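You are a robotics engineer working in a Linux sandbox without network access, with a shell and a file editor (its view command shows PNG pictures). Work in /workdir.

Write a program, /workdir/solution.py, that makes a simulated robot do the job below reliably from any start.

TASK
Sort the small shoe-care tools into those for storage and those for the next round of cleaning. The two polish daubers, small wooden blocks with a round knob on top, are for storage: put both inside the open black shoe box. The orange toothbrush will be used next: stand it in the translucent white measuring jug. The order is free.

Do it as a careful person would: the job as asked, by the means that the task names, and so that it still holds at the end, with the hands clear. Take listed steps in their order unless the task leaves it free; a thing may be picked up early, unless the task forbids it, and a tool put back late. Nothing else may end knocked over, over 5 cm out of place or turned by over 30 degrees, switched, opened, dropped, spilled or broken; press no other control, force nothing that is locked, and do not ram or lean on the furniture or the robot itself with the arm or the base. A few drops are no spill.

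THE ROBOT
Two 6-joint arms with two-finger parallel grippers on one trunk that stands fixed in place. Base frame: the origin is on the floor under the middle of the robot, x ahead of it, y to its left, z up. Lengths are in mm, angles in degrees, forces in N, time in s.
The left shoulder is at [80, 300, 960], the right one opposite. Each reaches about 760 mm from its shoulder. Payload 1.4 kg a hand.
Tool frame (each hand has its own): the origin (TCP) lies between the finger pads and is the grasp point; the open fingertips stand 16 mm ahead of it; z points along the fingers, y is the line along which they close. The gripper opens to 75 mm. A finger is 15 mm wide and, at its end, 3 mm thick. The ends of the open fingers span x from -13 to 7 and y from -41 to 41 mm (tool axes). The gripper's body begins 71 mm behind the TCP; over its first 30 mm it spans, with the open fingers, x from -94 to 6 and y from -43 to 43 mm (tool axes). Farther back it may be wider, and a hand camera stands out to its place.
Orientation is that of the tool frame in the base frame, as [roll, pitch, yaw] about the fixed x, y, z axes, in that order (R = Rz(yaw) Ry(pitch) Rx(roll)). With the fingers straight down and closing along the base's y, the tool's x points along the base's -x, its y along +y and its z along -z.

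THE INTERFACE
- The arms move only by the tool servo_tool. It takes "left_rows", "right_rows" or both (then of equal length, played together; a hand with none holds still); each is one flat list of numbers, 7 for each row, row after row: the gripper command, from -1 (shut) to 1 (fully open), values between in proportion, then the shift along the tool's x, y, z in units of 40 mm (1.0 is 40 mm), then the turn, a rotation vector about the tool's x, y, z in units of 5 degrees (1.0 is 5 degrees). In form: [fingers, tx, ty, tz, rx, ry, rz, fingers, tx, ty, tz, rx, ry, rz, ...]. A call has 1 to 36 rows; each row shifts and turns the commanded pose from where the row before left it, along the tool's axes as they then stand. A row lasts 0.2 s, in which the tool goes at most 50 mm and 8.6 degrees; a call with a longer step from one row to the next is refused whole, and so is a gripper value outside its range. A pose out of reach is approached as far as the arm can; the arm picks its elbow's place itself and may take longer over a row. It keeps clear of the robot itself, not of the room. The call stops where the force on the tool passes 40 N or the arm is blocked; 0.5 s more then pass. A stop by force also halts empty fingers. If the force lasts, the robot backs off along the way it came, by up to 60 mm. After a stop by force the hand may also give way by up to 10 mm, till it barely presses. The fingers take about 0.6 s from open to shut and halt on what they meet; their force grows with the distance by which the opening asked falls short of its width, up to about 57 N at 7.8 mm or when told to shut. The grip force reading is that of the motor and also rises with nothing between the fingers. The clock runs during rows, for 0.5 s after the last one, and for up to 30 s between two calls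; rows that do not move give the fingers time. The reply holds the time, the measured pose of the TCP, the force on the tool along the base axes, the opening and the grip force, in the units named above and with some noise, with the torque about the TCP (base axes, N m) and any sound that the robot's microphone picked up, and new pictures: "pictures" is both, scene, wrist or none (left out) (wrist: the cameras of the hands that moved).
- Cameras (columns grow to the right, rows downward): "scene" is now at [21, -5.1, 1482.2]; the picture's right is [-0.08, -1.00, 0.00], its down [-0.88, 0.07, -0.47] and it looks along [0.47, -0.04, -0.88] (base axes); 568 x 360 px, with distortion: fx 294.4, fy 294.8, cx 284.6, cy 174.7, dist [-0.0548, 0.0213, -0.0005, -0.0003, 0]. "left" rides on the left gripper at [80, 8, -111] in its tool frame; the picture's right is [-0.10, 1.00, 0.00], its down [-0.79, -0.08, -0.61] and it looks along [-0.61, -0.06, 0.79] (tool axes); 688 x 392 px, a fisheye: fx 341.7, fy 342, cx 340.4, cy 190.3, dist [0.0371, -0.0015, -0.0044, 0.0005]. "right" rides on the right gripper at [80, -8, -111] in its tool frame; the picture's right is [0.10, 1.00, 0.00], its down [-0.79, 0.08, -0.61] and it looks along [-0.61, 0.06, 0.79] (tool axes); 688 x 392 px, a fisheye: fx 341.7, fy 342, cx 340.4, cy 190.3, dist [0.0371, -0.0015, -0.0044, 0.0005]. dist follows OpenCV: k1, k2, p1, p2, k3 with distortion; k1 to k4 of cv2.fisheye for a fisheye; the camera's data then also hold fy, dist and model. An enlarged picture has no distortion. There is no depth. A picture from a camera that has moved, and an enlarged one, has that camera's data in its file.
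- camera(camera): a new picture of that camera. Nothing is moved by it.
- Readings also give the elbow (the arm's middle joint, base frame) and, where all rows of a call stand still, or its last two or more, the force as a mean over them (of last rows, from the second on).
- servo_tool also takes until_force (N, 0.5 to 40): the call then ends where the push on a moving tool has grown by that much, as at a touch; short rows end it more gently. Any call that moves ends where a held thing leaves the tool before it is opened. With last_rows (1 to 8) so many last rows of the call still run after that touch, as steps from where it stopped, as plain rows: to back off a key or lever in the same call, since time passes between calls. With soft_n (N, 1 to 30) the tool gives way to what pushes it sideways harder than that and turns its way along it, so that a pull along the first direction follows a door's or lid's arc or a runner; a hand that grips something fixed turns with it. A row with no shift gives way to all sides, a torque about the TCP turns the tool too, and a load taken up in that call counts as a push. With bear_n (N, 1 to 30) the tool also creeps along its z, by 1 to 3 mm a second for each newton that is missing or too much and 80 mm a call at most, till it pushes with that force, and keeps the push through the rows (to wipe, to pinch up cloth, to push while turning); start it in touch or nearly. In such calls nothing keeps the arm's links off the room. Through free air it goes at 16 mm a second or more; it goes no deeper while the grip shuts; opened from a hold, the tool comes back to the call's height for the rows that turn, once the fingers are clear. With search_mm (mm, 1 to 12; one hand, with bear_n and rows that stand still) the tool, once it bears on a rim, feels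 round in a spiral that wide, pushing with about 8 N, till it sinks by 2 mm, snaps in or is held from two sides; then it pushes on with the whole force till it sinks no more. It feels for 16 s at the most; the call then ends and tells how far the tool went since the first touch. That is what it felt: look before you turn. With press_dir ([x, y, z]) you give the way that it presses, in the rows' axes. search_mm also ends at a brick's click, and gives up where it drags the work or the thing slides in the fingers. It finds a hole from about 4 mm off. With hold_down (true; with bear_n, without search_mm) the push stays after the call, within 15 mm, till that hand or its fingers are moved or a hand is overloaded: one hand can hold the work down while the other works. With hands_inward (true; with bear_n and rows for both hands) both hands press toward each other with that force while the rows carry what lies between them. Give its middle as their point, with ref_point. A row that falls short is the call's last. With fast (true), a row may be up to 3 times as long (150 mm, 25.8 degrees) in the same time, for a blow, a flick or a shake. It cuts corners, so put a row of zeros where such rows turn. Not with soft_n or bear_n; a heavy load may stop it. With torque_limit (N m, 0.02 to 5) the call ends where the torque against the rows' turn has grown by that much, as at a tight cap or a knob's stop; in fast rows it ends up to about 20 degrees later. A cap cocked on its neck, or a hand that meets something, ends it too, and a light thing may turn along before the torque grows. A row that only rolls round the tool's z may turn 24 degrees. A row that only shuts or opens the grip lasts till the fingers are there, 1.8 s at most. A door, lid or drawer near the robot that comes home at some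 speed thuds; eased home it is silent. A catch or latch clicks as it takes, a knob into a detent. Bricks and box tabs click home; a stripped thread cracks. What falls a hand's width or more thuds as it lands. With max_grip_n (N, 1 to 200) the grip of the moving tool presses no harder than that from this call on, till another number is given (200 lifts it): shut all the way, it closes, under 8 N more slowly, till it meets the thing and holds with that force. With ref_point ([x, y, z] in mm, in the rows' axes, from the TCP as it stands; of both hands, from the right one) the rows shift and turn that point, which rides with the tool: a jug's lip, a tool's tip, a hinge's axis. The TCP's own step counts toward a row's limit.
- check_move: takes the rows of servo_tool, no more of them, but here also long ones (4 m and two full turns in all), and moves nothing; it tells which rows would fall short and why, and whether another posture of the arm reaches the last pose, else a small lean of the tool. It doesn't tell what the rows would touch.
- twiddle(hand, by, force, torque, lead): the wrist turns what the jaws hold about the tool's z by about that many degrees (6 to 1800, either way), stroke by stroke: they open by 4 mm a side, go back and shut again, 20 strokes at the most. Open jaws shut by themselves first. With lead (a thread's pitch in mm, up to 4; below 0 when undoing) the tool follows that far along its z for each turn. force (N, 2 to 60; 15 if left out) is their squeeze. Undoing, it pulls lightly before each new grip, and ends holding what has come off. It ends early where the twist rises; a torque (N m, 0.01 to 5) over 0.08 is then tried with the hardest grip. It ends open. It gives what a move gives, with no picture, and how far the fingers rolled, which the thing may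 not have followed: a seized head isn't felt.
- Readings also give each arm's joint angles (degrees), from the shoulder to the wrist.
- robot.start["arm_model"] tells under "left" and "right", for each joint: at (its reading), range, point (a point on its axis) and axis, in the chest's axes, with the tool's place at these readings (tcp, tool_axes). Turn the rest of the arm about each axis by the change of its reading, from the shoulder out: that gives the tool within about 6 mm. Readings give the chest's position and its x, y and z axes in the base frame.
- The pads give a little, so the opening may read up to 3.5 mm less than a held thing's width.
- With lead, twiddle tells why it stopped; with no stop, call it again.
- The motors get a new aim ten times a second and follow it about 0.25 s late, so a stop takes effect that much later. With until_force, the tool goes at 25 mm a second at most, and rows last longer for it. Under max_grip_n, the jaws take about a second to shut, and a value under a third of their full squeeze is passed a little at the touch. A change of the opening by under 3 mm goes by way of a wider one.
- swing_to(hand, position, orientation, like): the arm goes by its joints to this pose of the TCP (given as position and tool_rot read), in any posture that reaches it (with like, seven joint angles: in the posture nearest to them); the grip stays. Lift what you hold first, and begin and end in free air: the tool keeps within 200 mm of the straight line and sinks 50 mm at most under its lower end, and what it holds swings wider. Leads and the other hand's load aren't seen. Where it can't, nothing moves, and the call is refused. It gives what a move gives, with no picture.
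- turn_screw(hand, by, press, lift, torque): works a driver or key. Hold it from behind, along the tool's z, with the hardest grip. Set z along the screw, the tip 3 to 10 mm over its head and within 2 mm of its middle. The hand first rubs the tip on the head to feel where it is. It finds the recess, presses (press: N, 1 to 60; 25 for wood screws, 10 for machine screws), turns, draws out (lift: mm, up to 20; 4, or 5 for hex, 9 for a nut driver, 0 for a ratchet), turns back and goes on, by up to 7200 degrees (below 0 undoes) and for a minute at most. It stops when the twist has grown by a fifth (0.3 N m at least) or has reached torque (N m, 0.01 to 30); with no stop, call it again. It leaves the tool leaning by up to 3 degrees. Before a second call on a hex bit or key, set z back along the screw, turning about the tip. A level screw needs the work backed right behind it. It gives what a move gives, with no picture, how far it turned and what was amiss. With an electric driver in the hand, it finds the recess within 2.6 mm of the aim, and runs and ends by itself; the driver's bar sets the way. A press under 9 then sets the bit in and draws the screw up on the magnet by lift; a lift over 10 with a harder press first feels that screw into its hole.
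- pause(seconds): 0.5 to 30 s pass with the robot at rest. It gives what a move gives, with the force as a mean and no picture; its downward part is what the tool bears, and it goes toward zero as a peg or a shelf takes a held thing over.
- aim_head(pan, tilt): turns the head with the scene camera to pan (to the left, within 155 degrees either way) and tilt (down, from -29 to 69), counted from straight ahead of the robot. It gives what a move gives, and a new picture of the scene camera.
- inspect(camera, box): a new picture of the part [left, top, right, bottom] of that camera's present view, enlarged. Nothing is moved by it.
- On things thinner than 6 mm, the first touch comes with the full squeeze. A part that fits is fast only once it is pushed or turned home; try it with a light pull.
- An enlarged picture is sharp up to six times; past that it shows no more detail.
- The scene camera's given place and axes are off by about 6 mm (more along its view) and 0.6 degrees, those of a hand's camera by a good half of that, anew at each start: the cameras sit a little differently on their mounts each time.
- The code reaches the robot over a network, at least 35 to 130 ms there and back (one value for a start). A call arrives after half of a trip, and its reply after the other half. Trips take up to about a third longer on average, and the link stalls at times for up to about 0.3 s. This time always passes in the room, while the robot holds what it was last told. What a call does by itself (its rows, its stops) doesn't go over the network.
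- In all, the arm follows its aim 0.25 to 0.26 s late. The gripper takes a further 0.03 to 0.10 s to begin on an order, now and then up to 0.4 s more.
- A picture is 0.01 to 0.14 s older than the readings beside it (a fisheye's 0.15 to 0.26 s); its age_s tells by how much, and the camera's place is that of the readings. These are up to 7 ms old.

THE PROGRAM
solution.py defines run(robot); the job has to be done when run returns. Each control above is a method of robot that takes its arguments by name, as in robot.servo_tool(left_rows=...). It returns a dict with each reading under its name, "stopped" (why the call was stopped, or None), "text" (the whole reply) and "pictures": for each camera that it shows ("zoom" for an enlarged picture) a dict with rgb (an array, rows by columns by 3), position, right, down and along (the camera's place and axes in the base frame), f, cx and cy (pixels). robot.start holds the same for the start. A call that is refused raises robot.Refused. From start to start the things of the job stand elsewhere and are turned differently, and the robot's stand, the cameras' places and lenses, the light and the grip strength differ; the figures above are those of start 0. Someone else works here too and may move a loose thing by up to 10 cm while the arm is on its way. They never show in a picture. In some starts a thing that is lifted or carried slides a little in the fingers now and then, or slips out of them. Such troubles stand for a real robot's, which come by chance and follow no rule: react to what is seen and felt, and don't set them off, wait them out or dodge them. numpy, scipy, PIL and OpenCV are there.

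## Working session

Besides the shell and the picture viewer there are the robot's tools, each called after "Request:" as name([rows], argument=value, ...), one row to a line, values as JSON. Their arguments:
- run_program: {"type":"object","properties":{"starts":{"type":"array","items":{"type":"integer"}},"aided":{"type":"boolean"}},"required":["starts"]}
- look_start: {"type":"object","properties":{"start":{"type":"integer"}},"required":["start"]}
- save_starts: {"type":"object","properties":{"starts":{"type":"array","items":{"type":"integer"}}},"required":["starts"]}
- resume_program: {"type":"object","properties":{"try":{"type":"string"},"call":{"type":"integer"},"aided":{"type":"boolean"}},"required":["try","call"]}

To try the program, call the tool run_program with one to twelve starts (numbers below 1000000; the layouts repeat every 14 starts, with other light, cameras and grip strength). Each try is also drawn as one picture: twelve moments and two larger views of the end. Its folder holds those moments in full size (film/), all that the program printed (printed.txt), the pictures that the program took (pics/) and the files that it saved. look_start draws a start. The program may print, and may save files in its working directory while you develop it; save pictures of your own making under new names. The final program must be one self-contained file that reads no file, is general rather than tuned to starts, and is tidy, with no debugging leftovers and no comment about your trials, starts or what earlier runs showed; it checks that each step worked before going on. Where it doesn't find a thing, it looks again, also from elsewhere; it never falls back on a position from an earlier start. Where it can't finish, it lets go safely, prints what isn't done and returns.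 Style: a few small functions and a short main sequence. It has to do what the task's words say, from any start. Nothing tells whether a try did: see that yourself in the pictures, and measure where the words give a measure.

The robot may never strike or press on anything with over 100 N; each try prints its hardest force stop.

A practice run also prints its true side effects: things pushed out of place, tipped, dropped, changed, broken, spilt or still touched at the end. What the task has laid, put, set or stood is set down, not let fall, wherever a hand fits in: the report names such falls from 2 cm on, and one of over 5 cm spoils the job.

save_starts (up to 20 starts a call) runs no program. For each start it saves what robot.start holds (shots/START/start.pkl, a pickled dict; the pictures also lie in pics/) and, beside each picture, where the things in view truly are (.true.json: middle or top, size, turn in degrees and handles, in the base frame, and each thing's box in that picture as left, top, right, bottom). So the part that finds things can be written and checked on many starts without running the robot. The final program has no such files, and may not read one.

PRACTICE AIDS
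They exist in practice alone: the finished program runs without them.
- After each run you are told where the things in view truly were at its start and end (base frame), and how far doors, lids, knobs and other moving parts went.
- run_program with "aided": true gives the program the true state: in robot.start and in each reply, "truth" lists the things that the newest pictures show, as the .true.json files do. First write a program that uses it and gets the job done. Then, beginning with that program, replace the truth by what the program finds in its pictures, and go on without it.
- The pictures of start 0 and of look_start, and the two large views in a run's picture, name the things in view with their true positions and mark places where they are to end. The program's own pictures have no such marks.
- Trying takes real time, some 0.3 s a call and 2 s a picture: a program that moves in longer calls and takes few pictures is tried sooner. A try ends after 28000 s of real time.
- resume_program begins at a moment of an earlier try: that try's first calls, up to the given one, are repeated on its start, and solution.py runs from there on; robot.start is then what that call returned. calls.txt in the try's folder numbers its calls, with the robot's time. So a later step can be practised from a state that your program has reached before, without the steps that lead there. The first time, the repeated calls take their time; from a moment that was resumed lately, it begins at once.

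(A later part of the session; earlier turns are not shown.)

```bash
cd /workdir && ls -la src dev && cat dev/build.sh && cat src/1_geom.py src/2_things.py
```

```text
dev:
total 11812
drwxr-xr-x 2 agent agent    4096 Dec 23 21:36 .
drwxr-xr-x 9 agent agent    4096 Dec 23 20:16 ..
-rw-r--r-- 1 agent agent    3072 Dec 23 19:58 base.py
-rwxr-xr-x 1 agent agent      82 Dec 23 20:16 build.sh
-rw-r--r-- 1 agent agent    1898 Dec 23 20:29 d1.py
-rw-r--r-- 1 agent agent    1038 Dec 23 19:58 e2.py
-rw-r--r-- 1 agent agent    3919 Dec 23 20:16 e3.py
-rw-r--r-- 1 agent agent    5227 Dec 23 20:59 e4.py
-rw-r--r-- 1 agent agent     820 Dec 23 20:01 g.py
-rw-r--r-- 1 agent agent     606 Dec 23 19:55 grid.py
-rw-r--r-- 1 agent agent    1996 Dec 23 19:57 kin.py
-rw-r--r-- 1 agent agent    1636 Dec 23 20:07 m.py
-rw-r--r-- 1 agent agent 3760750 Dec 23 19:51 m0.png
-rw-r--r-- 1 agent agent 1247642 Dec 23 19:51 m12.png
-rw-r--r-- 1 agent agent 3614771 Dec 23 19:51 m6.png
-rw-r--r-- 1 agent agent    2174 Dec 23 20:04 models.py
-rw-r--r-- 1 agent agent     572 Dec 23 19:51 mont.py
-rw-r--r-- 1 agent agent     390 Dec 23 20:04 o.py
-rw-r--r-- 1 agent agent     526 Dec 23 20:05 o2.py
-rw-r--r-- 1 agent agent    2182 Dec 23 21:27 opt.py
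-rw-r--r-- 1 agent agent     331 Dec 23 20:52 r1.py
-rw-r--r-- 1 agent agent     554 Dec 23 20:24 show.py
-rw-r--r-- 1 agent agent    1707 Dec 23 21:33 stub.py
-rw-r--r-- 1 agent agent     667 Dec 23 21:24 t1.py
-rw-r--r-- 1 agent agent     818 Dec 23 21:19 t2.py
-rw-r--r-- 1 agent agent     710 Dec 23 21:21 t3.py
-rw-r--r-- 1 agent agent     600 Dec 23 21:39 t4.py
-rw-r--r-- 1 agent agent     826 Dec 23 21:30 t5.py
-rw-r--r-- 1 agent agent     997 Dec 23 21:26 t6.py
-rw-r--r-- 1 agent agent    1254 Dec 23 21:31 t7.py
-rw-r--r-- 1 agent agent    1578 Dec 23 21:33 t8.py
-rw-r--r-- 1 agent agent     546 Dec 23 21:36 t9.py
-rw-r--r-- 1 agent agent    1676 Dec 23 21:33 tp.py
-rw-r--r-- 1 agent agent     545 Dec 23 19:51 tr.py
-rw-r--r-- 1 agent agent 1674076 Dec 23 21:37 v.png
-rw-r--r-- 1 agent agent 1643443 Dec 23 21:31 v1.png
-rw-r--r-- 1 agent agent     803 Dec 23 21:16 v1.py
-rw-r--r-- 1 agent agent    1271 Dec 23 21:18 vis.py
-rw-r--r-- 1 agent agent     602 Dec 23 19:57 ws.py

src:
total 68
drwxr-xr-x 2 agent agent  4096 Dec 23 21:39 .
drwxr-xr-x 9 agent agent  4096 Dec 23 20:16 ..
-rw-r--r-- 1 agent agent  6131 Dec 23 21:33 1_geom.py
-rw-r--r-- 1 agent agent  7288 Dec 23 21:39 2_things.py
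-rw-r--r-- 1 agent agent 10001 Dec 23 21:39 3_see.py
-rw-r--r-- 1 agent agent 13270 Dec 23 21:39 4_plan.py
-rw-r--r-- 1 agent agent  3762 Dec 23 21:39 5_hand.py
-rw-r--r-- 1 agent agent  8916 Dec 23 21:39 6_main.py
#!/bin/bash
cd /workdir
cat "$@" > solution.py; python3 -m py_compile solution.py
"""Put both polish daubers in the shoe box and stand the toothbrush in the measuring jug.

The head camera finds the things by fitting their outlines, a planner picks a hand and a grip
that reach and stay clear, and the hand's own camera corrects the last centimetres.
Poses are 4x4 matrices in the base frame (mm, degrees); most functions take stacks of them.
"""
import copy
import itertools
from dataclasses import dataclass, field, replace

import cv2
import numpy as np
from scipy.spatial.transform import Rotation

TABLE = 750.0
X, Y, Z = np.eye(3)
SIDES = {"left": 1, "right": -1}


# ---------------------------------------------------------------- geometry

def shift(x=0.0, y=0.0, z=0.0):
    offset = np.stack(np.broadcast_arrays(x, y, z), axis=-1)
    pose = np.tile(np.eye(4), offset.shape[:-1] + (1, 1))
    pose[..., :3, 3] = offset
    return pose


def turn(axis, degrees):
    vector = np.asarray(degrees, float)[..., None] * axis
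    pose = np.tile(np.eye(4), vector.shape[:-1] + (1, 1))
    matrices = Rotation.from_rotvec(vector.reshape(-1, 3), degrees=True).as_matrix()
    pose[..., :3, :3] = matrices.reshape(vector.shape + (3,))
    return pose


def combos(*factors):
    """All products that take one pose from each stack."""
    poses = np.eye(4)[None]
    for factor in factors:
        poses = (poses[:, None] @ factor.reshape(1, -1, 4, 4)).reshape(-1, 4, 4)
    return poses


def place(pose, points):
    return points @ np.swapaxes(pose[..., :3, :3], -1, -2) + pose[..., None, :3, 3]


def origin(pose):
    return pose[..., :3, 3]


def norm(vectors):
    return np.linalg.norm(vectors, axis=-1)


def angle_of(pose):
    cosine = (np.trace(pose[..., :3, :3], axis1=-2, axis2=-1) - 1) / 2
    return np.degrees(np.arccos(np.clip(cosine, -1, 1)))


DOWN = turn(Y, 180)


# ---------------------------------------------------------------- the arms

UPPER_ARM, FOREARM, WRIST = 264.0, (245.0, 60.0), 74.0
TCP_FROM_WRIST = (44.0, 0.0, 166.3)
FULL_GAP = 75.0
HAND_CAMERA = np.array([[80.0, 0.0, -111.0]])
JOINT_LOW = np.array([-145, -88, 2, -88, -88, -118])
JOINT_HIGH = np.array([145, 118, 175, 88, 88, 118])


def arm_foot(hand):
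    return np.array([60.0, 300.0 * SIDES[hand], 960.0])


def arm_frames(hand, joints):
    """Frames at the elbow, the two wrist joints and the tool."""
    pan, shoulder, elbow, pitch, yaw, roll = np.moveaxis(joints, -1, 0)
    first = shift(*arm_foot(hand)) @ turn(Z, pan) @ shift(20) @ turn(Y, shoulder) @ shift(z=UPPER_ARM)
    second = first @ turn(Y, elbow - 90) @ shift(FOREARM[0], 0, FOREARM[1])
    third = second @ turn(Y, pitch) @ shift(WRIST)
    return first, second, third, third @ turn(Z, yaw) @ turn(Y, 90) @ turn(Z, roll) @ shift(*TCP_FROM_WRIST)


def solve_arm(hand, tool):
    """Joint angles for a tool pose, and about how many mm of reach are to spare there."""
    wrist = origin(tool) - tool[..., :3, :3] @ TCP_FROM_WRIST - arm_foot(hand)
    pan = np.arctan2(wrist[..., 1], wrist[..., 0])
    axes = (turn(Z, -np.degrees(pan)) @ tool)[..., :3, :3]
    dip = np.arctan2(-axes[..., 2, 2], axes[..., 0, 2])
    yaw = np.arcsin(np.clip(axes[..., 1, 2], -1, 1))
    roll = np.arctan2(axes[..., 1, 0], axes[..., 1, 1])
    out = norm(wrist[..., :2]) - 20 - WRIST * np.cos(dip)
    up = wrist[..., 2] + WRIST * np.sin(dip)
    a, b, c = UPPER_ARM, np.hypot(*FOREARM), np.hypot(out, up)
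    shoulder = np.arctan2(out, up) - np.arccos(np.clip((a * a + c * c - b * b) / (2 * a * c), -1, 1))
    elbow = np.arccos(np.clip((c * c - a * a - b * b) / (2 * a * b), -1, 1)) + np.arctan2(*FOREARM[::-1])
    joints = np.degrees(np.stack([pan, shoulder, elbow, dip + np.pi / 2 - shoulder - elbow, yaw, roll], -1))
    slack = np.minimum(joints - JOINT_LOW, JOINT_HIGH - joints).min(-1)
    return joints, np.minimum(a + b - c, 2.5 * slack)


def within_reach(hand, tool, pivot, spare=12.0):
    """The tool pose, leant outward about a point by as little as brings it within reach."""
    away = (origin(tool) - arm_foot(hand)) * [1, 1, 0]
    axis = np.cross(away / norm(away)[..., None], Z)
    centre = shift(*np.moveaxis(pivot, -1, 0))
    relative = shift(*np.moveaxis(-pivot, -1, 0)) @ tool
    options = np.array([centre @ turn(axis, lean) @ relative for lean in range(0, 19, 3)])
    best = np.minimum(solve_arm(hand, options)[1], spare).argmax(0)
    return np.take_along_axis(options, best[None, ..., None, None], 0)[0]


def joint_path(hand, tools, steps):
    """Tool poses along the way that goes by the joints through the given ones."""
    joints = solve_arm(hand, np.array(tools))[0]
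    legs = [np.linspace(a, b, steps, endpoint=False) for a, b in zip(joints, joints[1:])]
    return arm_frames(hand, np.concatenate(legs + [joints[-1:]]))[-1]


FINGERTIP_BALLS = np.array([(0, 1, 10, 7), (-5, 2, -4, 10)])
FINGER_BALLS = np.array([(-3, 4, -22, 10), (-22, 4, -24, 10), (-6, 10, -40, 12), (-42, 8, -40, 12),
                         (-8, 16, -57, 15), (-35, 16, -57, 15), (-60, 16, -57, 14), (-84, 16, -59, 12)])
BODY_BALLS = np.array([(-14, 26, -82, 19), (-14, -26, -82, 19), (-74, 26, -82, 19), (-74, -26, -82, 19),
                       (-44, 0, -105, 36), (-44, 0, -140, 32), (5, 0, -123, 9), (30, 0, -123, 9),
                       (55, 0, -123, 9), (88, 6, -122, 17), (88, -6, -122, 17)])


def hand_balls(gap):
    """Balls (x, y, z, radius) that fill the hand in the tool frame; the fingertips' come first."""
    finger = np.vstack([FINGERTIP_BALLS, FINGER_BALLS]) + [0, gap / 2, 0, 0]
    return np.vstack([np.stack([finger, finger * [1, -1, 1, 1]], 1).reshape(-1, 4), BODY_BALLS])


def arm_balls(hand, tool, gap):
    """Centres (base frame) and radii of the balls that fill the hand, the wrist and the forearm."""
    balls = hand_balls(gap)
    elbow, pitch, yaw, _ = arm_frames(hand, solve_arm(hand, tool)[0])
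    links = [origin(yaw), origin(yaw @ shift(z=55))]
    links += [origin(pitch) + part * (origin(elbow) - origin(pitch)) for part in (0, .25, .5, .75, 1)]
    centres = np.concatenate([place(tool, balls[:, :3]), np.stack(links, -2)], -2)
    return centres, np.concatenate([balls[:, 3], [42, 46, 50, 48, 52, 55, 55]])


# ---------------------------------------------------------------- the things

@dataclass(eq=False)
class Kind:
    """A thing's shape in its own frame, whose origin lies on the table."""
    name: str
    parts: list                # (colour, corners) of convex pieces, later ones drawn over earlier
    halo: float                # how far around its outline a picture is compared
    step: float                # it is looked for in turns of this size ...
    period: float              # ... up to the turn after which it looks the same
    balls: np.ndarray = None   # (x, y, z, radius) that fill it
    grips: np.ndarray = None   # tool poses that hold it
    costs: np.ndarray = None   # how much less each grip is liked, in mm of clearance
    homing: np.ndarray = None  # the grips with which it may fit into the box or the jug
    sides: int = 1             # each grip works from so many sides, evenly spread around it
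    gap: float = 0.0           # the opening to come with
    width: tuple = ()          # the openings at which it is held
    middle: np.ndarray = None  # of its extent, unless given

    def __post_init__(self):
        if self.middle is None:
            corners = np.vstack([corners for _, corners in self.parts])
            self.middle = (corners.min(0) + corners.max(0)) / 2


@dataclass(eq=False)
class Thing:
    kind: Kind
    pose: np.ndarray
    score: float = 0.0  # how well it fits the picture that it was found in


@dataclass
class Scene:
    missed: list                                # tool poses at which a step has failed
    box: Thing = None
    jug: Thing = None
    loose: list = field(default_factory=list)   # daubers and toothbrush on the table
    in_box: list = field(default_factory=list)
    in_jug: list = field(default_factory=list)
    edge: float = None                          # x of the table's near edge
    clutter: np.ndarray = None                  # map of the distance to whatever else is on the table

    @property
    def tools(self):
        return self.loose + self.in_box + self.in_jug

    @property
    def standing(self):
        """All that is known to be on the table itself."""
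        return [thing for thing in (self.box, self.jug) if thing] + self.loose


CIRCLE = np.exp(2j * np.pi * np.arange(20) / 20)


def lathe(*profile):
    """A solid turned about z, from (radius, z) pairs."""
    return np.array([(r * c.real, r * c.imag, z) for r, z in profile for c in CIRCLE])


def rod(*profile):
    """A solid lying along x, from (x, half width, half height) triples."""
    return np.array([(x, w * c.real, 4 + h * c.imag) for x, w, h in profile for c in CIRCLE[::2]])


def slab(length, width, low, high, bevel=0.0, x=0.0):
    return np.array([(x + i * (length / 2 - a), j * (width / 2 - b), z) for i in (-1, 1) for j in (-1, 1)
                     for a, b in ((bevel, 0), (0, bevel)) for z in (low, high)])


def tilt_of(grips):
    return np.degrees(np.arccos(np.clip(-grips[:, 2, 2], -1, 1)))


BOX_INSIDE, BOX_HEIGHT, BOX_FLOOR = np.array([305.0, 185.0]), 116.0, 3.0
JUG_RADII, JUG_HEIGHT, JUG_FLOOR = (50.0, 60.0), 145.0, 4.0
CLUTTER_HEIGHT = 60.0
MAP_CORNER, MAP_CELL, MAP_SHAPE = np.array([320.0, -480.0]), 4.0, (130, 220)

BOX = Kind("shoe box", [("black", slab(311, 191, 0, BOX_HEIGHT)),
                        ("tan", slab(*BOX_INSIDE, BOX_HEIGHT, BOX_HEIGHT))], 14, 15, 180)
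JUG = Kind("measuring jug",
           [("white", lathe((JUG_RADII[0], 0), (JUG_RADII[1], JUG_HEIGHT))),
            ("white", np.vstack([lathe((50, 100), (JUG_RADII[1], JUG_HEIGHT)), (-72, 0, JUG_HEIGHT)])),
            ("white", slab(36, 20, 122, 138, x=74)), ("white", slab(10, 20, 32, 130, 3, x=94))], 10, 30, 360,
           balls=np.array([(74, 0, 128, 16)] + [(92, 0, z, 14) for z in (40, 62, 84, 106, 126)]))

DAUBER_PARTS = [("tan", np.vstack([slab(46, 34, 19, 26, 5), slab(41, 29, 16.5, 29.5, 4)])),
                ("tan brown", lathe((8, 29), (7.5, 51))),
                ("tan brown", lathe((7.5, 51), (13, 66), (11.5, 77), (2, 80)))]
DAUBER_BALLS = np.array([(9, 0, 16, 19), (-9, 0, 16, 19), (0, 0, 44, 9), (0, 0, 68, 13)])


def standing_dauber():
    """It is taken by the knob, from any side."""
    grips = combos(shift(z=69), turn(Y, -np.arange(0, 73, 3)), DOWN, shift(6, 0, 3))
    return Kind("dauber", DAUBER_PARTS, 7, 45, 180, DAUBER_BALLS, grips, tilt_of(grips) / 15,
                np.ones(len(grips), bool), sides=60, gap=50.0, width=(9, 30))


def lying_dauber(spin, thickness, slope):
    """It lies on one of its sides with the knob toward x, and is taken by the block."""
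    laid = shift(-20, 0, thickness / 2) @ turn(Y, 90 + slope) @ turn(Z, spin)
    grips = combos(shift(z=20), turn(X, [0, -12, 12, -24, 24]), turn(Y, -np.arange(-24, 55, 6)),
                   DOWN, shift(2, 0, -4))
    return Kind("dauber", [(colour, place(laid, corners)) for colour, corners in DAUBER_PARTS], 7, 30, 360,
                np.c_[place(laid, DAUBER_BALLS[:, :3]), DAUBER_BALLS[:, 3]], grips,
                tilt_of(grips) / 15 + 15 * np.abs(grips[:, 2, 1]), np.ones(len(grips), bool),
                sides=2, gap=75.0, width=(24, 60))


def toothbrush():
    """The origin is the end of the handle. Held by the neck, with the fingers slanting toward the
    handle, it reaches the jug's floor while the hand stays above the rim."""
    parts = [("white", rod((0, 3, 2), (5, 6.5, 4), (25, 7, 4))),
             ("white", rod((96, 5, 3.5), (150, 3, 2.5))),
             ("white", np.vstack([rod((150, 3, 2.5)), slab(30, 12, 1, 6, 3, x=175)])),
             ("white", slab(25, 10, 6, 15, 2, x=176)),
             ("orange", rod((25, 7, 4), (55, 7.8, 4), (96, 5, 3.5)))]
    balls = np.array([(x, 0, 5, 8) for x in (6, 30, 55, 80, 105, 130, 155, 182)])
    grips = combos(shift([20, 50, 85, 140], 0, 9), turn(Z, [0, 180]), turn(X, [0, -8, 8, -16, 16]),
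                   turn(Y, -np.arange(-28, 53, 4)), DOWN, shift(z=-9))
    along, aslant = grips[:, 0, 3], np.abs(grips[:, 2, 1])
    return Kind("toothbrush", parts, 6, 10, 360, balls, grips, tilt_of(grips) / 30 + 25 * aslant + np.abs(along - 85) / 40,
                (along > 110) & (grips[:, 0, 2] < -.15) & (aslant < .2), gap=36.0, width=(0.8, 20))


DAUBERS = [standing_dauber(), lying_dauber(90, 34, 5), lying_dauber(0, 46, 14)]
TOOTHBRUSH = toothbrush()


def middle(thing):
    return origin(thing.pose) + thing.pose[:3, :3] @ thing.kind.middle


def balls_of(thing):
    return np.c_[place(thing.pose, thing.kind.balls[:, :3]), thing.kind.balls[:, 3]]


def inside(thing, points):
    """Points of the base frame in the thing's own frame."""
    return (points - origin(thing.pose)) @ thing.pose[:3, :3]


def past_box_wall(box, points):
    """How far outside the box's walls the points are, seen from above (negative inside)."""
    excess = np.abs(inside(box, points)[..., :2]) - BOX_INSIDE / 2
    return norm(np.maximum(excess, 0)) + np.minimum(excess.max(-1), 0)


def past_jug_wall(jug, points):
    local = inside(jug, points)
    return norm(local[..., :2]) - np.interp(local[..., 2], (0, JUG_HEIGHT), JUG_RADII)


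def past_clutter(scene, points):
    cells = np.clip((points[..., :2] - MAP_CORNER) / MAP_CELL + .5, 0, np.subtract(MAP_SHAPE, 1)).astype(int)
    return scene.clutter[cells[..., 0], cells[..., 1]]
```

```bash
cd /workdir && cat src/3_see.py
```

```text
# ---------------------------------------------------------------- seeing

SEEN = 0.55  # the least score of a fit that counts
FLAT = np.array([X, Y])


def ramp(values, low, high):
    return np.clip((values - low) / (high - low), 0, 1)


def crop(image, corner, size):
    matrix = np.array([[1, 0, -corner[0]], [0, 1, -corner[1]]], float)
    return cv2.warpAffine(image, matrix, tuple(map(int, size)), flags=cv2.INTER_NEAREST)


def fill(image, pixels, value):
    cv2.fillConvexPoly(image, cv2.convexHull((pixels * 8 + .5).astype(np.int32)), value, shift=3)


class View:
    """A picture with its camera, and maps (0 to 1) of what is open to view and of where each colour is.
    Colours are reckoned against that of the table, as it looks between the things near a centre."""

    def __init__(self, picture, centre, radius, things=()):
        self.camera, self.eye = picture, np.array(picture["position"], float)
        self.axes = np.array([picture[axis] for axis in ("right", "down", "along")], float)
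        logs = np.log(np.asarray(picture["rgb"], np.float32) + 5)
        self.open = np.ones(logs.shape[:2], np.float32)
        spots = lathe(*[(min(radius, 150) * part ** .5, TABLE) for part in np.linspace(.1, 1, 12)]) + centre * (X + Y)
        table = self.sample(logs, spots)[self.sample(1 - self.mask(things, 8), spots) > 0]
        self.logs = logs - np.percentile(table if len(table) > 20 else logs.reshape(-1, 3), 40, axis=0).astype(np.float32)
        red, green, blue = np.moveaxis(self.logs, -1, 0)
        self.colours = {"tan": ramp(red - blue, .11, .23) * ramp(red, -.1, .15),
                        "brown": ramp(red - blue, .41, .51),
                        "orange": ramp(red - green, .28, .38),
                        "white": ramp(self.logs.min(-1), .17, .45) * ramp(np.ptp(logs, axis=-1), .41, .28)}

    def sample(self, image, points):
        """What an image of the picture's size holds at the points; 0 beyond its border."""
        pixels = self.project(points).astype(np.float32)
        values = cv2.remap(image, pixels.reshape(-1, pixels.shape[-2], 2), None, cv2.INTER_NEAREST)
        return values.reshape(points.shape[:-1] + image.shape[2:])

    def project(self, points):
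        camera, local = self.camera, (points - self.eye) @ self.axes.T
        aside = norm(local[..., :2]) + 1e-9
        if camera.get("model") == "fisheye":
            angle = np.minimum(np.arctan2(aside, local[..., 2]), 1.5)
            radius = angle * np.polyval([*camera["dist"][::-1], 1], angle ** 2)
        else:
            radius = aside / np.maximum(local[..., 2], aside / 3)
        focal = camera["f"], camera.get("fy", camera["f"])
        return local[..., :2] * (radius / aside)[..., None] * focal + (camera["cx"], camera["cy"])

    def pixel_size(self, point):
        return norm(point - self.eye) / self.camera["f"]

    def colours_of(self, thing):
        return [colour for colour in self.colours if any(colour in colours for colours, _ in thing.kind.parts)]

    def outlines(self, thing):
        return [(colour, self.project(place(thing.pose, corners))) for colour, corners in thing.kind.parts]

    def mask(self, things, margin=0.0):
        """The pixels that the things cover, widened by a margin in mm."""
        mask = np.zeros_like(self.open)
        for thing in things:
            own = np.zeros_like(mask)
            for _, pixels in self.outlines(thing):
                fill(own, pixels, 1)
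            width = 2 * round(margin / self.pixel_size(middle(thing))) + 1
            mask = np.maximum(mask, cv2.dilate(own, np.ones((width, width), np.uint8)))
        return mask

    def pass_over(self, things):
        self.open *= 1 - self.mask(things, 3)

    def narrowed(self, colour, rim=None):
        """The view of one colour alone and, with a rim, only of what shows within it."""
        view = copy.copy(self)
        view.colours = {colour: self.colours[colour]}
        if rim is not None:
            view.open = np.zeros_like(self.open)
            fill(view.open, self.project(rim), 1)
        return view


def slide(view, thing, reach, plane=FLAT, doubt=0.0):
    """Shift the thing in a plane, by up to reach, to where its outline fits the picture best.
    The score is about 1 for a perfect fit, less by doubt at the end of the reach."""
    centre, outlines = middle(thing), view.outlines(thing)
    scale = (view.project(centre + plane) - view.project(centre)).T
    margin = np.ceil(reach * norm(scale)).astype(int)
    blur = thing.kind.halo * norm(scale).max()
    pixels = np.clip(np.vstack([pixels for _, pixels in outlines]), -margin, view.open.shape[::-1] + margin)
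    corner = np.floor(pixels.min(0) - 2.5 * blur)
    size = (pixels.max(0) + 2.5 * blur - corner).astype(int) + 2
    seen = crop(view.open, corner - margin, size + 2 * margin)
    agreement, ideal = 0, 0
    for colour in view.colours_of(thing):
        mask = np.zeros(size[::-1], np.float32)
        for colours, pixels in outlines:
            fill(mask, pixels - corner, float(colour in colours))
        stencil = cv2.GaussianBlur(mask, (0, 0), blur / 4) - cv2.GaussianBlur(mask, (0, 0), blur)
        window = crop(view.colours[colour], corner - margin, size + 2 * margin)
        agreement += cv2.matchTemplate(window * seen, stencil, cv2.TM_CCORR)
        ideal += stencil * mask
    score = agreement / (.7 * cv2.matchTemplate(seen, ideal, cv2.TM_CCORR) + .3 * ideal.sum() + 1e-6)
    offsets = (np.stack(np.indices(score.shape)[::-1], -1) - margin) @ np.linalg.inv(scale).T
    far = (offsets ** 2).sum(-1) / reach ** 2
    score = np.where(far <= 1, score - doubt * far, -1)
    best = np.unravel_index(score.argmax(), score.shape)
    return Thing(thing.kind, shift(*(offsets[best] @ plane)) @ thing.pose, score[best])


def surest(things):
    return max(things, key=lambda thing: thing.score - .02 * (thing.kind in DAUBERS[1:]))


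def turned(thing, angles):
    """Copies of the thing, turned about the upright through its middle."""
    about = shift(*middle(thing))
    return [Thing(thing.kind, about @ turn(Z, angle) @ np.linalg.inv(about) @ thing.pose) for angle in angles]


def refine(view, thing, reach=14.0):
    """The best fit near the thing's pose, trusted only as far as all of its colours show."""
    step = thing.kind.step
    for part in (.6, .3, .15, .07):
        thing = surest(slide(view, guess, reach) for guess in turned(thing, (0, -part * step, part * step)))
        reach = max(reach / 2, 6)
    weakest = min(slide(view.narrowed(colour), thing, 4).score for colour in view.colours_of(thing))
    return replace(thing, score=min(thing.score, weakest + .3))


def guesses(kind, spots):
    """The thing on the table with its middle over each spot, turned every way."""
    things = [Thing(kind, shift(*spot[:2] - kind.middle[:2], TABLE)) for spot in spots]
    return [guess for thing in things for guess in turned(thing, np.arange(0, kind.period, kind.step))]


def search(view, kinds, spots, reach):
    """The best fit of one of the kinds within reach of one of the spots."""
    rough = [slide(view, thing, reach) for kind in kinds for thing in guesses(kind, spots)]
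    rough.sort(key=lambda thing: -thing.score)
    return surest(refine(view, thing) for thing in rough[:4])


def sight(view, thing, grip):
    """How far from its expected place the hand's camera sees the spot to be gripped, and the score.
    A fit far from there has to be clearly better."""
    kind = replace(thing.kind, middle=origin(grip))
    expected = best = Thing(kind, thing.pose)
    for reach, depths, angle in ((70, (-75, -50, -25, -10, 10, 30, 60), 5), (10, (-8, 8), kind.step / 4),
                                 (5, (-4, 4), kind.step / 8)):
        ray = (middle(best) - view.eye) / norm(middle(best) - view.eye)
        across = np.linalg.svd(ray[None])[2][1:]
        options = [slide(view, Thing(kind, shift(*(depth * ray)) @ guess.pose), reach, across, reach / 200)
                   for guess in turned(best, (0, -angle, angle)) for depth in (0, *depths)]
        best = max(options, key=lambda fit: fit.score - min(norm(middle(fit) - middle(expected)) / 65, .4) ** 2)
    return middle(best) - middle(expected), best.score


def daubers_in(view, box, most):
    """They are told from the cardboard by their browner knobs."""
    view = view.narrowed("brown", place(box.pose, slab(*BOX_INSIDE - 12, BOX_HEIGHT, BOX_HEIGHT)))
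    spots, found = origin(box.pose @ shift([-100, 0, 100])), []
    for _ in range(most):
        dauber = search(view, DAUBERS[:2], spots, 95)
        if dauber.score > SEEN and past_box_wall(box, middle(dauber)) < 0:
            found.append(dauber)
            view.pass_over([dauber])
    return found


def toothbrush_in(view, jug):
    view = view.narrowed("brown", place(jug.pose, lathe((JUG_RADII[1] - 4, JUG_HEIGHT))))
    area = (view.colours["brown"] * view.open).sum() * view.pixel_size(middle(jug)) ** 2
    return [Thing(TOOTHBRUSH, jug.pose @ turn(Y, -90))] if area > 30 else []


def map_table(view, scene):
    """Find the near edge, where the bright floor ends, and whatever else is bright on the table."""
    cells = np.concatenate([np.stack(np.indices(MAP_SHAPE), -1) * MAP_CELL + MAP_CORNER,
                            np.full(MAP_SHAPE + (1,), TABLE)], -1)
    clear = 1 - view.mask(scene.standing, 7)
    bright = (view.logs[..., 0] > .45) * np.maximum(view.colours["white"], view.colours["tan"]) * clear
    central = cells[:, np.abs(cells[0, :, 1]) < 250]
    floor = view.sample(bright, central).sum(1) > .25 * view.sample(clear, central).sum(1) + 2
    scene.edge = cells[floor & (cells[:, 0, 0] < 560), 0, 0].max(initial=MAP_CORNER[0]) + 14
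    taken = (view.sample(bright, cells + CLUTTER_HEIGHT / 2.5 * Z) > .5) & (cells[..., 0] > scene.edge + 10)
    taken = cv2.morphologyEx(taken.astype(np.uint8), cv2.MORPH_OPEN, np.ones((3, 3), np.uint8))
    scene.clutter = np.minimum(cv2.distanceTransform(1 - taken, cv2.DIST_L2, 5), 100) * MAP_CELL
```

```bash
cd /workdir && cat src/4_plan.py
```

```text
# ---------------------------------------------------------------- planning

AMPLE, ENOUGH, LEAST = 28.0, 14.0, -6.0  # clearances
STANDOFF = 55.0                          # the hand waits this far back from a grip
LIFT = np.array([0, 0, 145.0])
CARTON_CORNER = (645.0, 320.0)           # a tall carton stands beyond and left of this
PARKED = {hand: shift(370, 380 * side, 1120) @ turn(Z, 14 * side) @ turn(Y, -45) @ DOWN for hand, side in SIDES.items()}


@dataclass
class Move:
    """One hand takes a thing to a goal pose, coming down along the entry vector."""
    quality: float
    hand: str
    thing: Thing
    grip: np.ndarray
    goal: np.ndarray
    entry: np.ndarray
    home: Thing = None   # the box or the jug; None for another place on the table


def room_around(scene, thing, centres):
    """Distance of points from all that stands on the table, but for the thing itself."""
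    height = centres[..., 2] - TABLE
    box = np.hypot(past_box_wall(scene.box, centres), np.maximum(height - BOX_HEIGHT, 0))
    jug = np.hypot(past_jug_wall(scene.jug, centres), np.maximum(height - JUG_HEIGHT, 0))
    clutter = np.hypot(past_clutter(scene, centres), np.maximum(height - CLUTTER_HEIGHT, 0))
    carton = (CARTON_CORNER - centres[..., :2]).max(-1) + 15
    others = [other for other in scene.tools + [scene.jug] if other is not thing]
    balls = np.vstack([balls_of(other) for other in others])
    flat = centres.reshape(-1, 3)
    squares = (flat ** 2).sum(1)[:, None] - 2 * flat @ balls[:, :3].T + (balls[:, :3] ** 2).sum(1)
    rest = (np.sqrt(np.maximum(squares, 0)) - balls[:, 3]).min(1).reshape(height.shape)
    return np.minimum.reduce([box - 2, jug - 2, clutter, carton, rest])


def clearance(scene, thing, hand, tools, grip=None):
    """The arm's least clearance at each tool pose; with a grip, the thing is in the hand."""
    centres, radii = arm_balls(hand, tools, thing.kind.gap)
    above_table = (centres[..., 2] - TABLE - radii)[..., 8:]
    room = np.minimum((room_around(scene, thing, centres) - radii).min(-1), above_table.min(-1) + 4)
    if grip is not None:
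        load = place(tools @ np.linalg.inv(grip), thing.kind.balls[:, :3])
        room = np.minimum(room, (room_around(scene, thing, load) - thing.kind.balls[:, 3]).min(-1) + 16)
    return room


def ease(scene, thing, hand, tools, grip=None):
    """Clearance or spare reach, whichever is shorter."""
    return np.minimum(clearance(scene, thing, hand, tools, grip), solve_arm(hand, tools)[1] + 12)


def roomy_gap(scene, thing, hand, tool):
    """An opening as much wider than the least one as there is room for."""
    spare = clearance(scene, thing, hand, tool[None])[0] - ENOUGH
    return min(thing.kind.gap + 2 * np.clip(spare, 0, 10), FULL_GAP)


def way_up(hand, tools, pivot, entry, parts=(.15, .4, .7, 1)):
    """Tool poses that rise along the entry vector, leaning outward where the reach asks for it."""
    steps = [part * entry + 0 * pivot for part in parts]
    return [within_reach(hand, shift(*np.moveaxis(step, -1, 0)) @ tools, pivot + step) for step in steps]


def lift_way(hand, poses, grip, entry=LIFT):
    """From where the thing rests up into free air."""
    return [poses @ grip] + way_up(hand, poses @ grip, origin(poses), entry)


def reach_way(hand, poses, grip, entry=LIFT):
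    """From the grip back along the fingers and up into free air."""
    back = poses @ grip @ shift(z=-STANDOFF)
    return [poses @ grip, back] + way_up(hand, back, origin(back), entry * [0, 0, .75], (.35, .7, 1))


def way_across(scene, thing, hand, start, end, grip=None):
    """Tool poses through free air, bent up and toward the robot as little as clears what is between."""
    level = joint_path(hand, [start, end], 12)[1:-1]
    arch = np.sin(np.linspace(0, np.pi, 13)[1:-1]) ** .5
    ways = []
    for pull, rise in itertools.product((0, 25, 50), (0, 20, 40, 70, 100, 140)):
        bent = shift(-pull * arch, 0, rise * arch) @ level
        way = within_reach(hand, bent, origin(bent))
        room = min(clearance(scene, thing, hand, way, grip).min(), 45)
        ways.append((room + 5 * min(solve_arm(hand, way)[1].min(), 0) - pull / 5 - rise / 8, [*way, end]))
    return max(ways, key=lambda rated: rated[0])[1]


def sight_room(scene, thing, poses, grips):
    """How far the line from the waiting hand's camera to the thing passes from all else."""
    eyes = place(poses @ grips @ shift(z=-STANDOFF), HAND_CAMERA)
    marks = place(poses, thing.kind.middle[None]) / 2 + origin(poses @ grips)[:, None] / 2
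    return room_around(scene, thing, eyes + np.linspace(.1, .85, 12)[:, None] * (marks - eyes)).min(-1)


def rate(scene, thing, hand, poses, grips, entries=LIFT, taking=False):
    """The least ease in putting the thing down at each pose with the grip, or in taking it there."""
    poses, grips = np.broadcast_arrays(poses, grips)
    entries = np.broadcast_to(entries, (len(poses), 3))
    quality = np.where(solve_arm(hand, poses @ grips)[1] > 3, AMPLE, -np.inf)
    live = np.flatnonzero(quality > 0)
    if len(live):
        quality[live] = np.minimum(AMPLE, ease(scene, thing, hand, poses[live] @ grips[live]))
    for way in (lift_way, reach_way) if taking else (lift_way,):
        live = np.flatnonzero(quality > LEAST)
        if len(live):
            for tools in way(hand, poses[live], grips[live], entries[live]):
                here = ease(scene, thing, hand, tools, grips[live] if way is lift_way else None)
                quality[live] = np.minimum(quality[live], here)
    if taking and len(live):
        quality[live] = np.minimum(quality[live], np.maximum(sight_room(scene, thing, poses[live], grips[live]), 5))
    for missed in scene.missed:
        apart = np.linalg.inv(missed) @ poses @ grips
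        quality -= 6 * np.exp(-(norm(origin(apart)) / 30) ** 2 - (angle_of(apart) / 30) ** 2)
    return quality


def places_in_box(box):
    """Poses on the box's floor with their entry vectors and costs; the middle is liked best."""
    spots = combos(shift(np.arange(-100, 101, 25)), shift(y=np.arange(-40, 41, 20), z=BOX_FLOOR))
    poses = combos(box.pose, spots, turn(Z, np.arange(0, 360, 15)))
    return poses, np.tile(LIFT, (len(poses), 1)), norm(origin(poses) - origin(box.pose)) / 40


def places_in_jug(jug):
    """Poses that lean across the jug, head up; the handle's end enters through the middle."""
    poses = combos(jug.pose, turn(Z, np.arange(0, 360, 15)), shift(-30, 0, JUG_FLOOR + 2),
                   turn(Y, np.array([26, 19, 12]) - 90), turn(X, np.arange(0, 360, 20)), shift(z=-4))
    entries = (origin(jug.pose) - origin(poses)) * [1, 1, 0] + (JUG_HEIGHT + 25) * Z
    return poses, entries, (np.degrees(np.arcsin(poses[:, 2, 0])) - 64) / 3


def places_on_table(scene, thing):
    """Poses with room all around the thing and its middle well on the table."""
    kind, centres = thing.kind, thing.kind.balls[:, :3]
    grid = combos(shift(np.arange(scene.edge + 45, 621, 20)), shift(y=np.arange(-220, 161, 20), z=TABLE))
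    poses = combos(grid, turn(Z, np.arange(0, 360, 10 if kind is TOOTHBRUSH else 60)), shift(-centres[:, 0].mean()))
    points = place(poses, centres)
    outside = (past_box_wall(scene.box, points) > 0) & (past_jug_wall(scene.jug, points) > 0)
    roomy = room_around(scene, thing, points) - kind.balls[:, 3] > (12 if kind is TOOTHBRUSH else 30)
    return poses[(outside & roomy & (points[..., 0] > scene.edge - 25)).all(-1)]


def from_all_sides(kind, numbers):
    """The grips with these numbers from each of their sides, and the number of each."""
    sides = turn(Z, np.arange(kind.sides) * 360 / kind.sides)
    return combos(sides, kind.grips[numbers]), np.tile(numbers, kind.sides)


def home_of(scene, thing):
    """Where the thing belongs, and the hand that is nearer to there."""
    home = scene.jug if thing.kind is TOOTHBRUSH else scene.box
    return home, min(SIDES, key=lambda hand: norm(origin(home.pose) - arm_foot(hand)))


def way_home(scene, thing, grip):
    """The best place in the box or the jug for the thing, held by this grip."""
    home, hand = home_of(scene, thing)
    poses, entries, costs = places_in_jug(home) if home.kind is JUG else places_in_box(home)
    quality = rate(scene, thing, hand, poses, grip, entries) - costs
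    best = quality.argmax()
    return Move(quality[best], hand, thing, grip, poses[best], entries[best], home)


def rate_at_home(scene, thing):
    """For each of the thing's grips, how well it can be set down where it belongs."""
    return np.array([way_home(scene, thing, grip).quality if homing else -np.inf
                     for grip, homing in zip(thing.kind.grips, thing.kind.homing)])


def plan_direct(scene, thing, at_home):
    """The best move that takes the thing straight home."""
    grips, numbers = from_all_sides(thing.kind, np.flatnonzero(thing.kind.homing))
    hand = home_of(scene, thing)[1]
    taking = rate(scene, thing, hand, thing.pose, grips, taking=True) - thing.kind.costs[numbers]
    quality = np.minimum(taking, at_home[numbers])
    best = (quality + .05 * (taking + at_home[numbers])).argmax()
    return replace(way_home(scene, thing, grips[best]), quality=quality[best])


def spread(values, count, margin):
    """The numbers of the best value and of others, spread evenly over those that come near it."""
    order = np.argsort(-values)[:(values > max(values.max() - margin, LEAST)).sum()]
    return order[np.unique(np.linspace(0, len(order) - 1, min(count, len(order))).astype(int))]


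def effort(kind, poses, goals):
    """A measure of how far a thing has to be shifted and turned."""
    turning = angle_of(np.linalg.inv(poses) @ goals) / 90 if kind.sides <= 2 else 0
    middle = shift(kind.balls[:, 0].mean())
    return norm(origin(goals @ middle) - origin(poses @ middle)) / 150 + turning


def prospects(scene, thing, poses, at_home):
    """How well the thing could be taken home from each pose, if need be by way of another."""
    kind, hand = thing.kind, home_of(scene, thing)[1]
    grips, numbers = from_all_sides(kind, spread(at_home, 5 if kind.sides > 1 else 15, 14))
    worth = np.full(len(poses), -np.inf)
    for i in range(0, len(grips), 1 if len(grips) < 20 else 17):
        taking = rate(scene, thing, hand, poses, grips[i], taking=True) - kind.costs[numbers[i]]
        worth = np.maximum(worth, np.minimum(taking, at_home[numbers[i]]))
    worth -= np.maximum(scene.edge + 40 - place(poses, kind.balls[:, :3])[..., 0].min(-1), 0) / 8
    good = spread(worth, 40, 8)
    onward = worth[good] - 6 - 6 * effort(kind, poses[:, None], poses[good])
    return np.maximum(worth, onward.max(1, initial=-np.inf))


def plan_detours(scene, thing, at_home):
    """Moves to places on the table from which the thing is easier to take home than now."""
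    kind = thing.kind
    poses = np.concatenate([thing.pose[None], places_on_table(scene, thing)])
    worth = prospects(scene, thing, poses, at_home)
    better = np.flatnonzero(worth > max(worth[0] + 3, LEAST))
    if not len(better):
        return []
    better = better[spread(worth[better], 250, 20)]
    poses, worth = poses[better], worth[better]
    grips, numbers = from_all_sides(kind, np.arange(len(kind.grips)))
    moves = []
    for hand in SIDES:
        taking = rate(scene, thing, hand, thing.pose, grips, taking=True) - kind.costs[numbers]
        for i in spread(taking, 24, 10):
            putting = np.minimum(worth, rate(scene, thing, hand, poses, grips[i]) - kind.costs[numbers[i]])
            quality = np.minimum(putting, taking[i]) + .1 * (putting + taking[i] - 2 * ENOUGH)
            quality -= effort(kind, thing.pose, poses) / 2 + 2
            moves.append(Move(quality.max(), hand, thing, grips[i], poses[quality.argmax()], LIFT))
    return moves


def plan_move(scene):
    """The next move: straight home where that leaves enough room, the farthest dauber first;
    else the best of those and of the moves to a better place on the table."""
    things = sorted(scene.loose, key=lambda thing: (thing.kind is TOOTHBRUSH, -thing.pose[0, 3]))
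    at_home, moves = {}, []
    for thing in things:
        at_home[thing] = rate_at_home(scene, thing)
        moves.append(plan_direct(scene, thing, at_home[thing]))
        if moves[-1].quality >= ENOUGH:
            return moves[-1]
    for thing in things:
        moves += plan_detours(scene, thing, at_home[thing])
    return max((move for move in moves if move.quality > LEAST), key=lambda move: move.quality, default=None)




def plan_lookout(scene, spot):
    """The hand and the tool pose whose camera looks down on the spot most steeply, well clear of all."""
    tools = combos(shift(*spot), turn(Z, np.arange(-90, 91, 15)), turn(Y, -np.arange(0, 51, 5)), DOWN,
                   turn(Z, np.arange(-90, 91, 30)), shift(z=[-210, -250]))
    rays = place(tools, HAND_CAMERA)[:, 0] - spot
    options = []
    for hand in SIDES:
        steep = np.where(ease(scene, scene.box, hand, tools) > AMPLE, rays[:, 2] / norm(rays), 0)
        steep -= np.abs(solve_arm(hand, tools)[0][:, [0, 4, 5]]).sum(1) / 3000
        options.append((steep.max(), hand, tools[steep.argmax()]))
    steepness, hand, tool = max(options, key=lambda option: option[0])
    return (hand, tool) if steepness > 0 else None
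```

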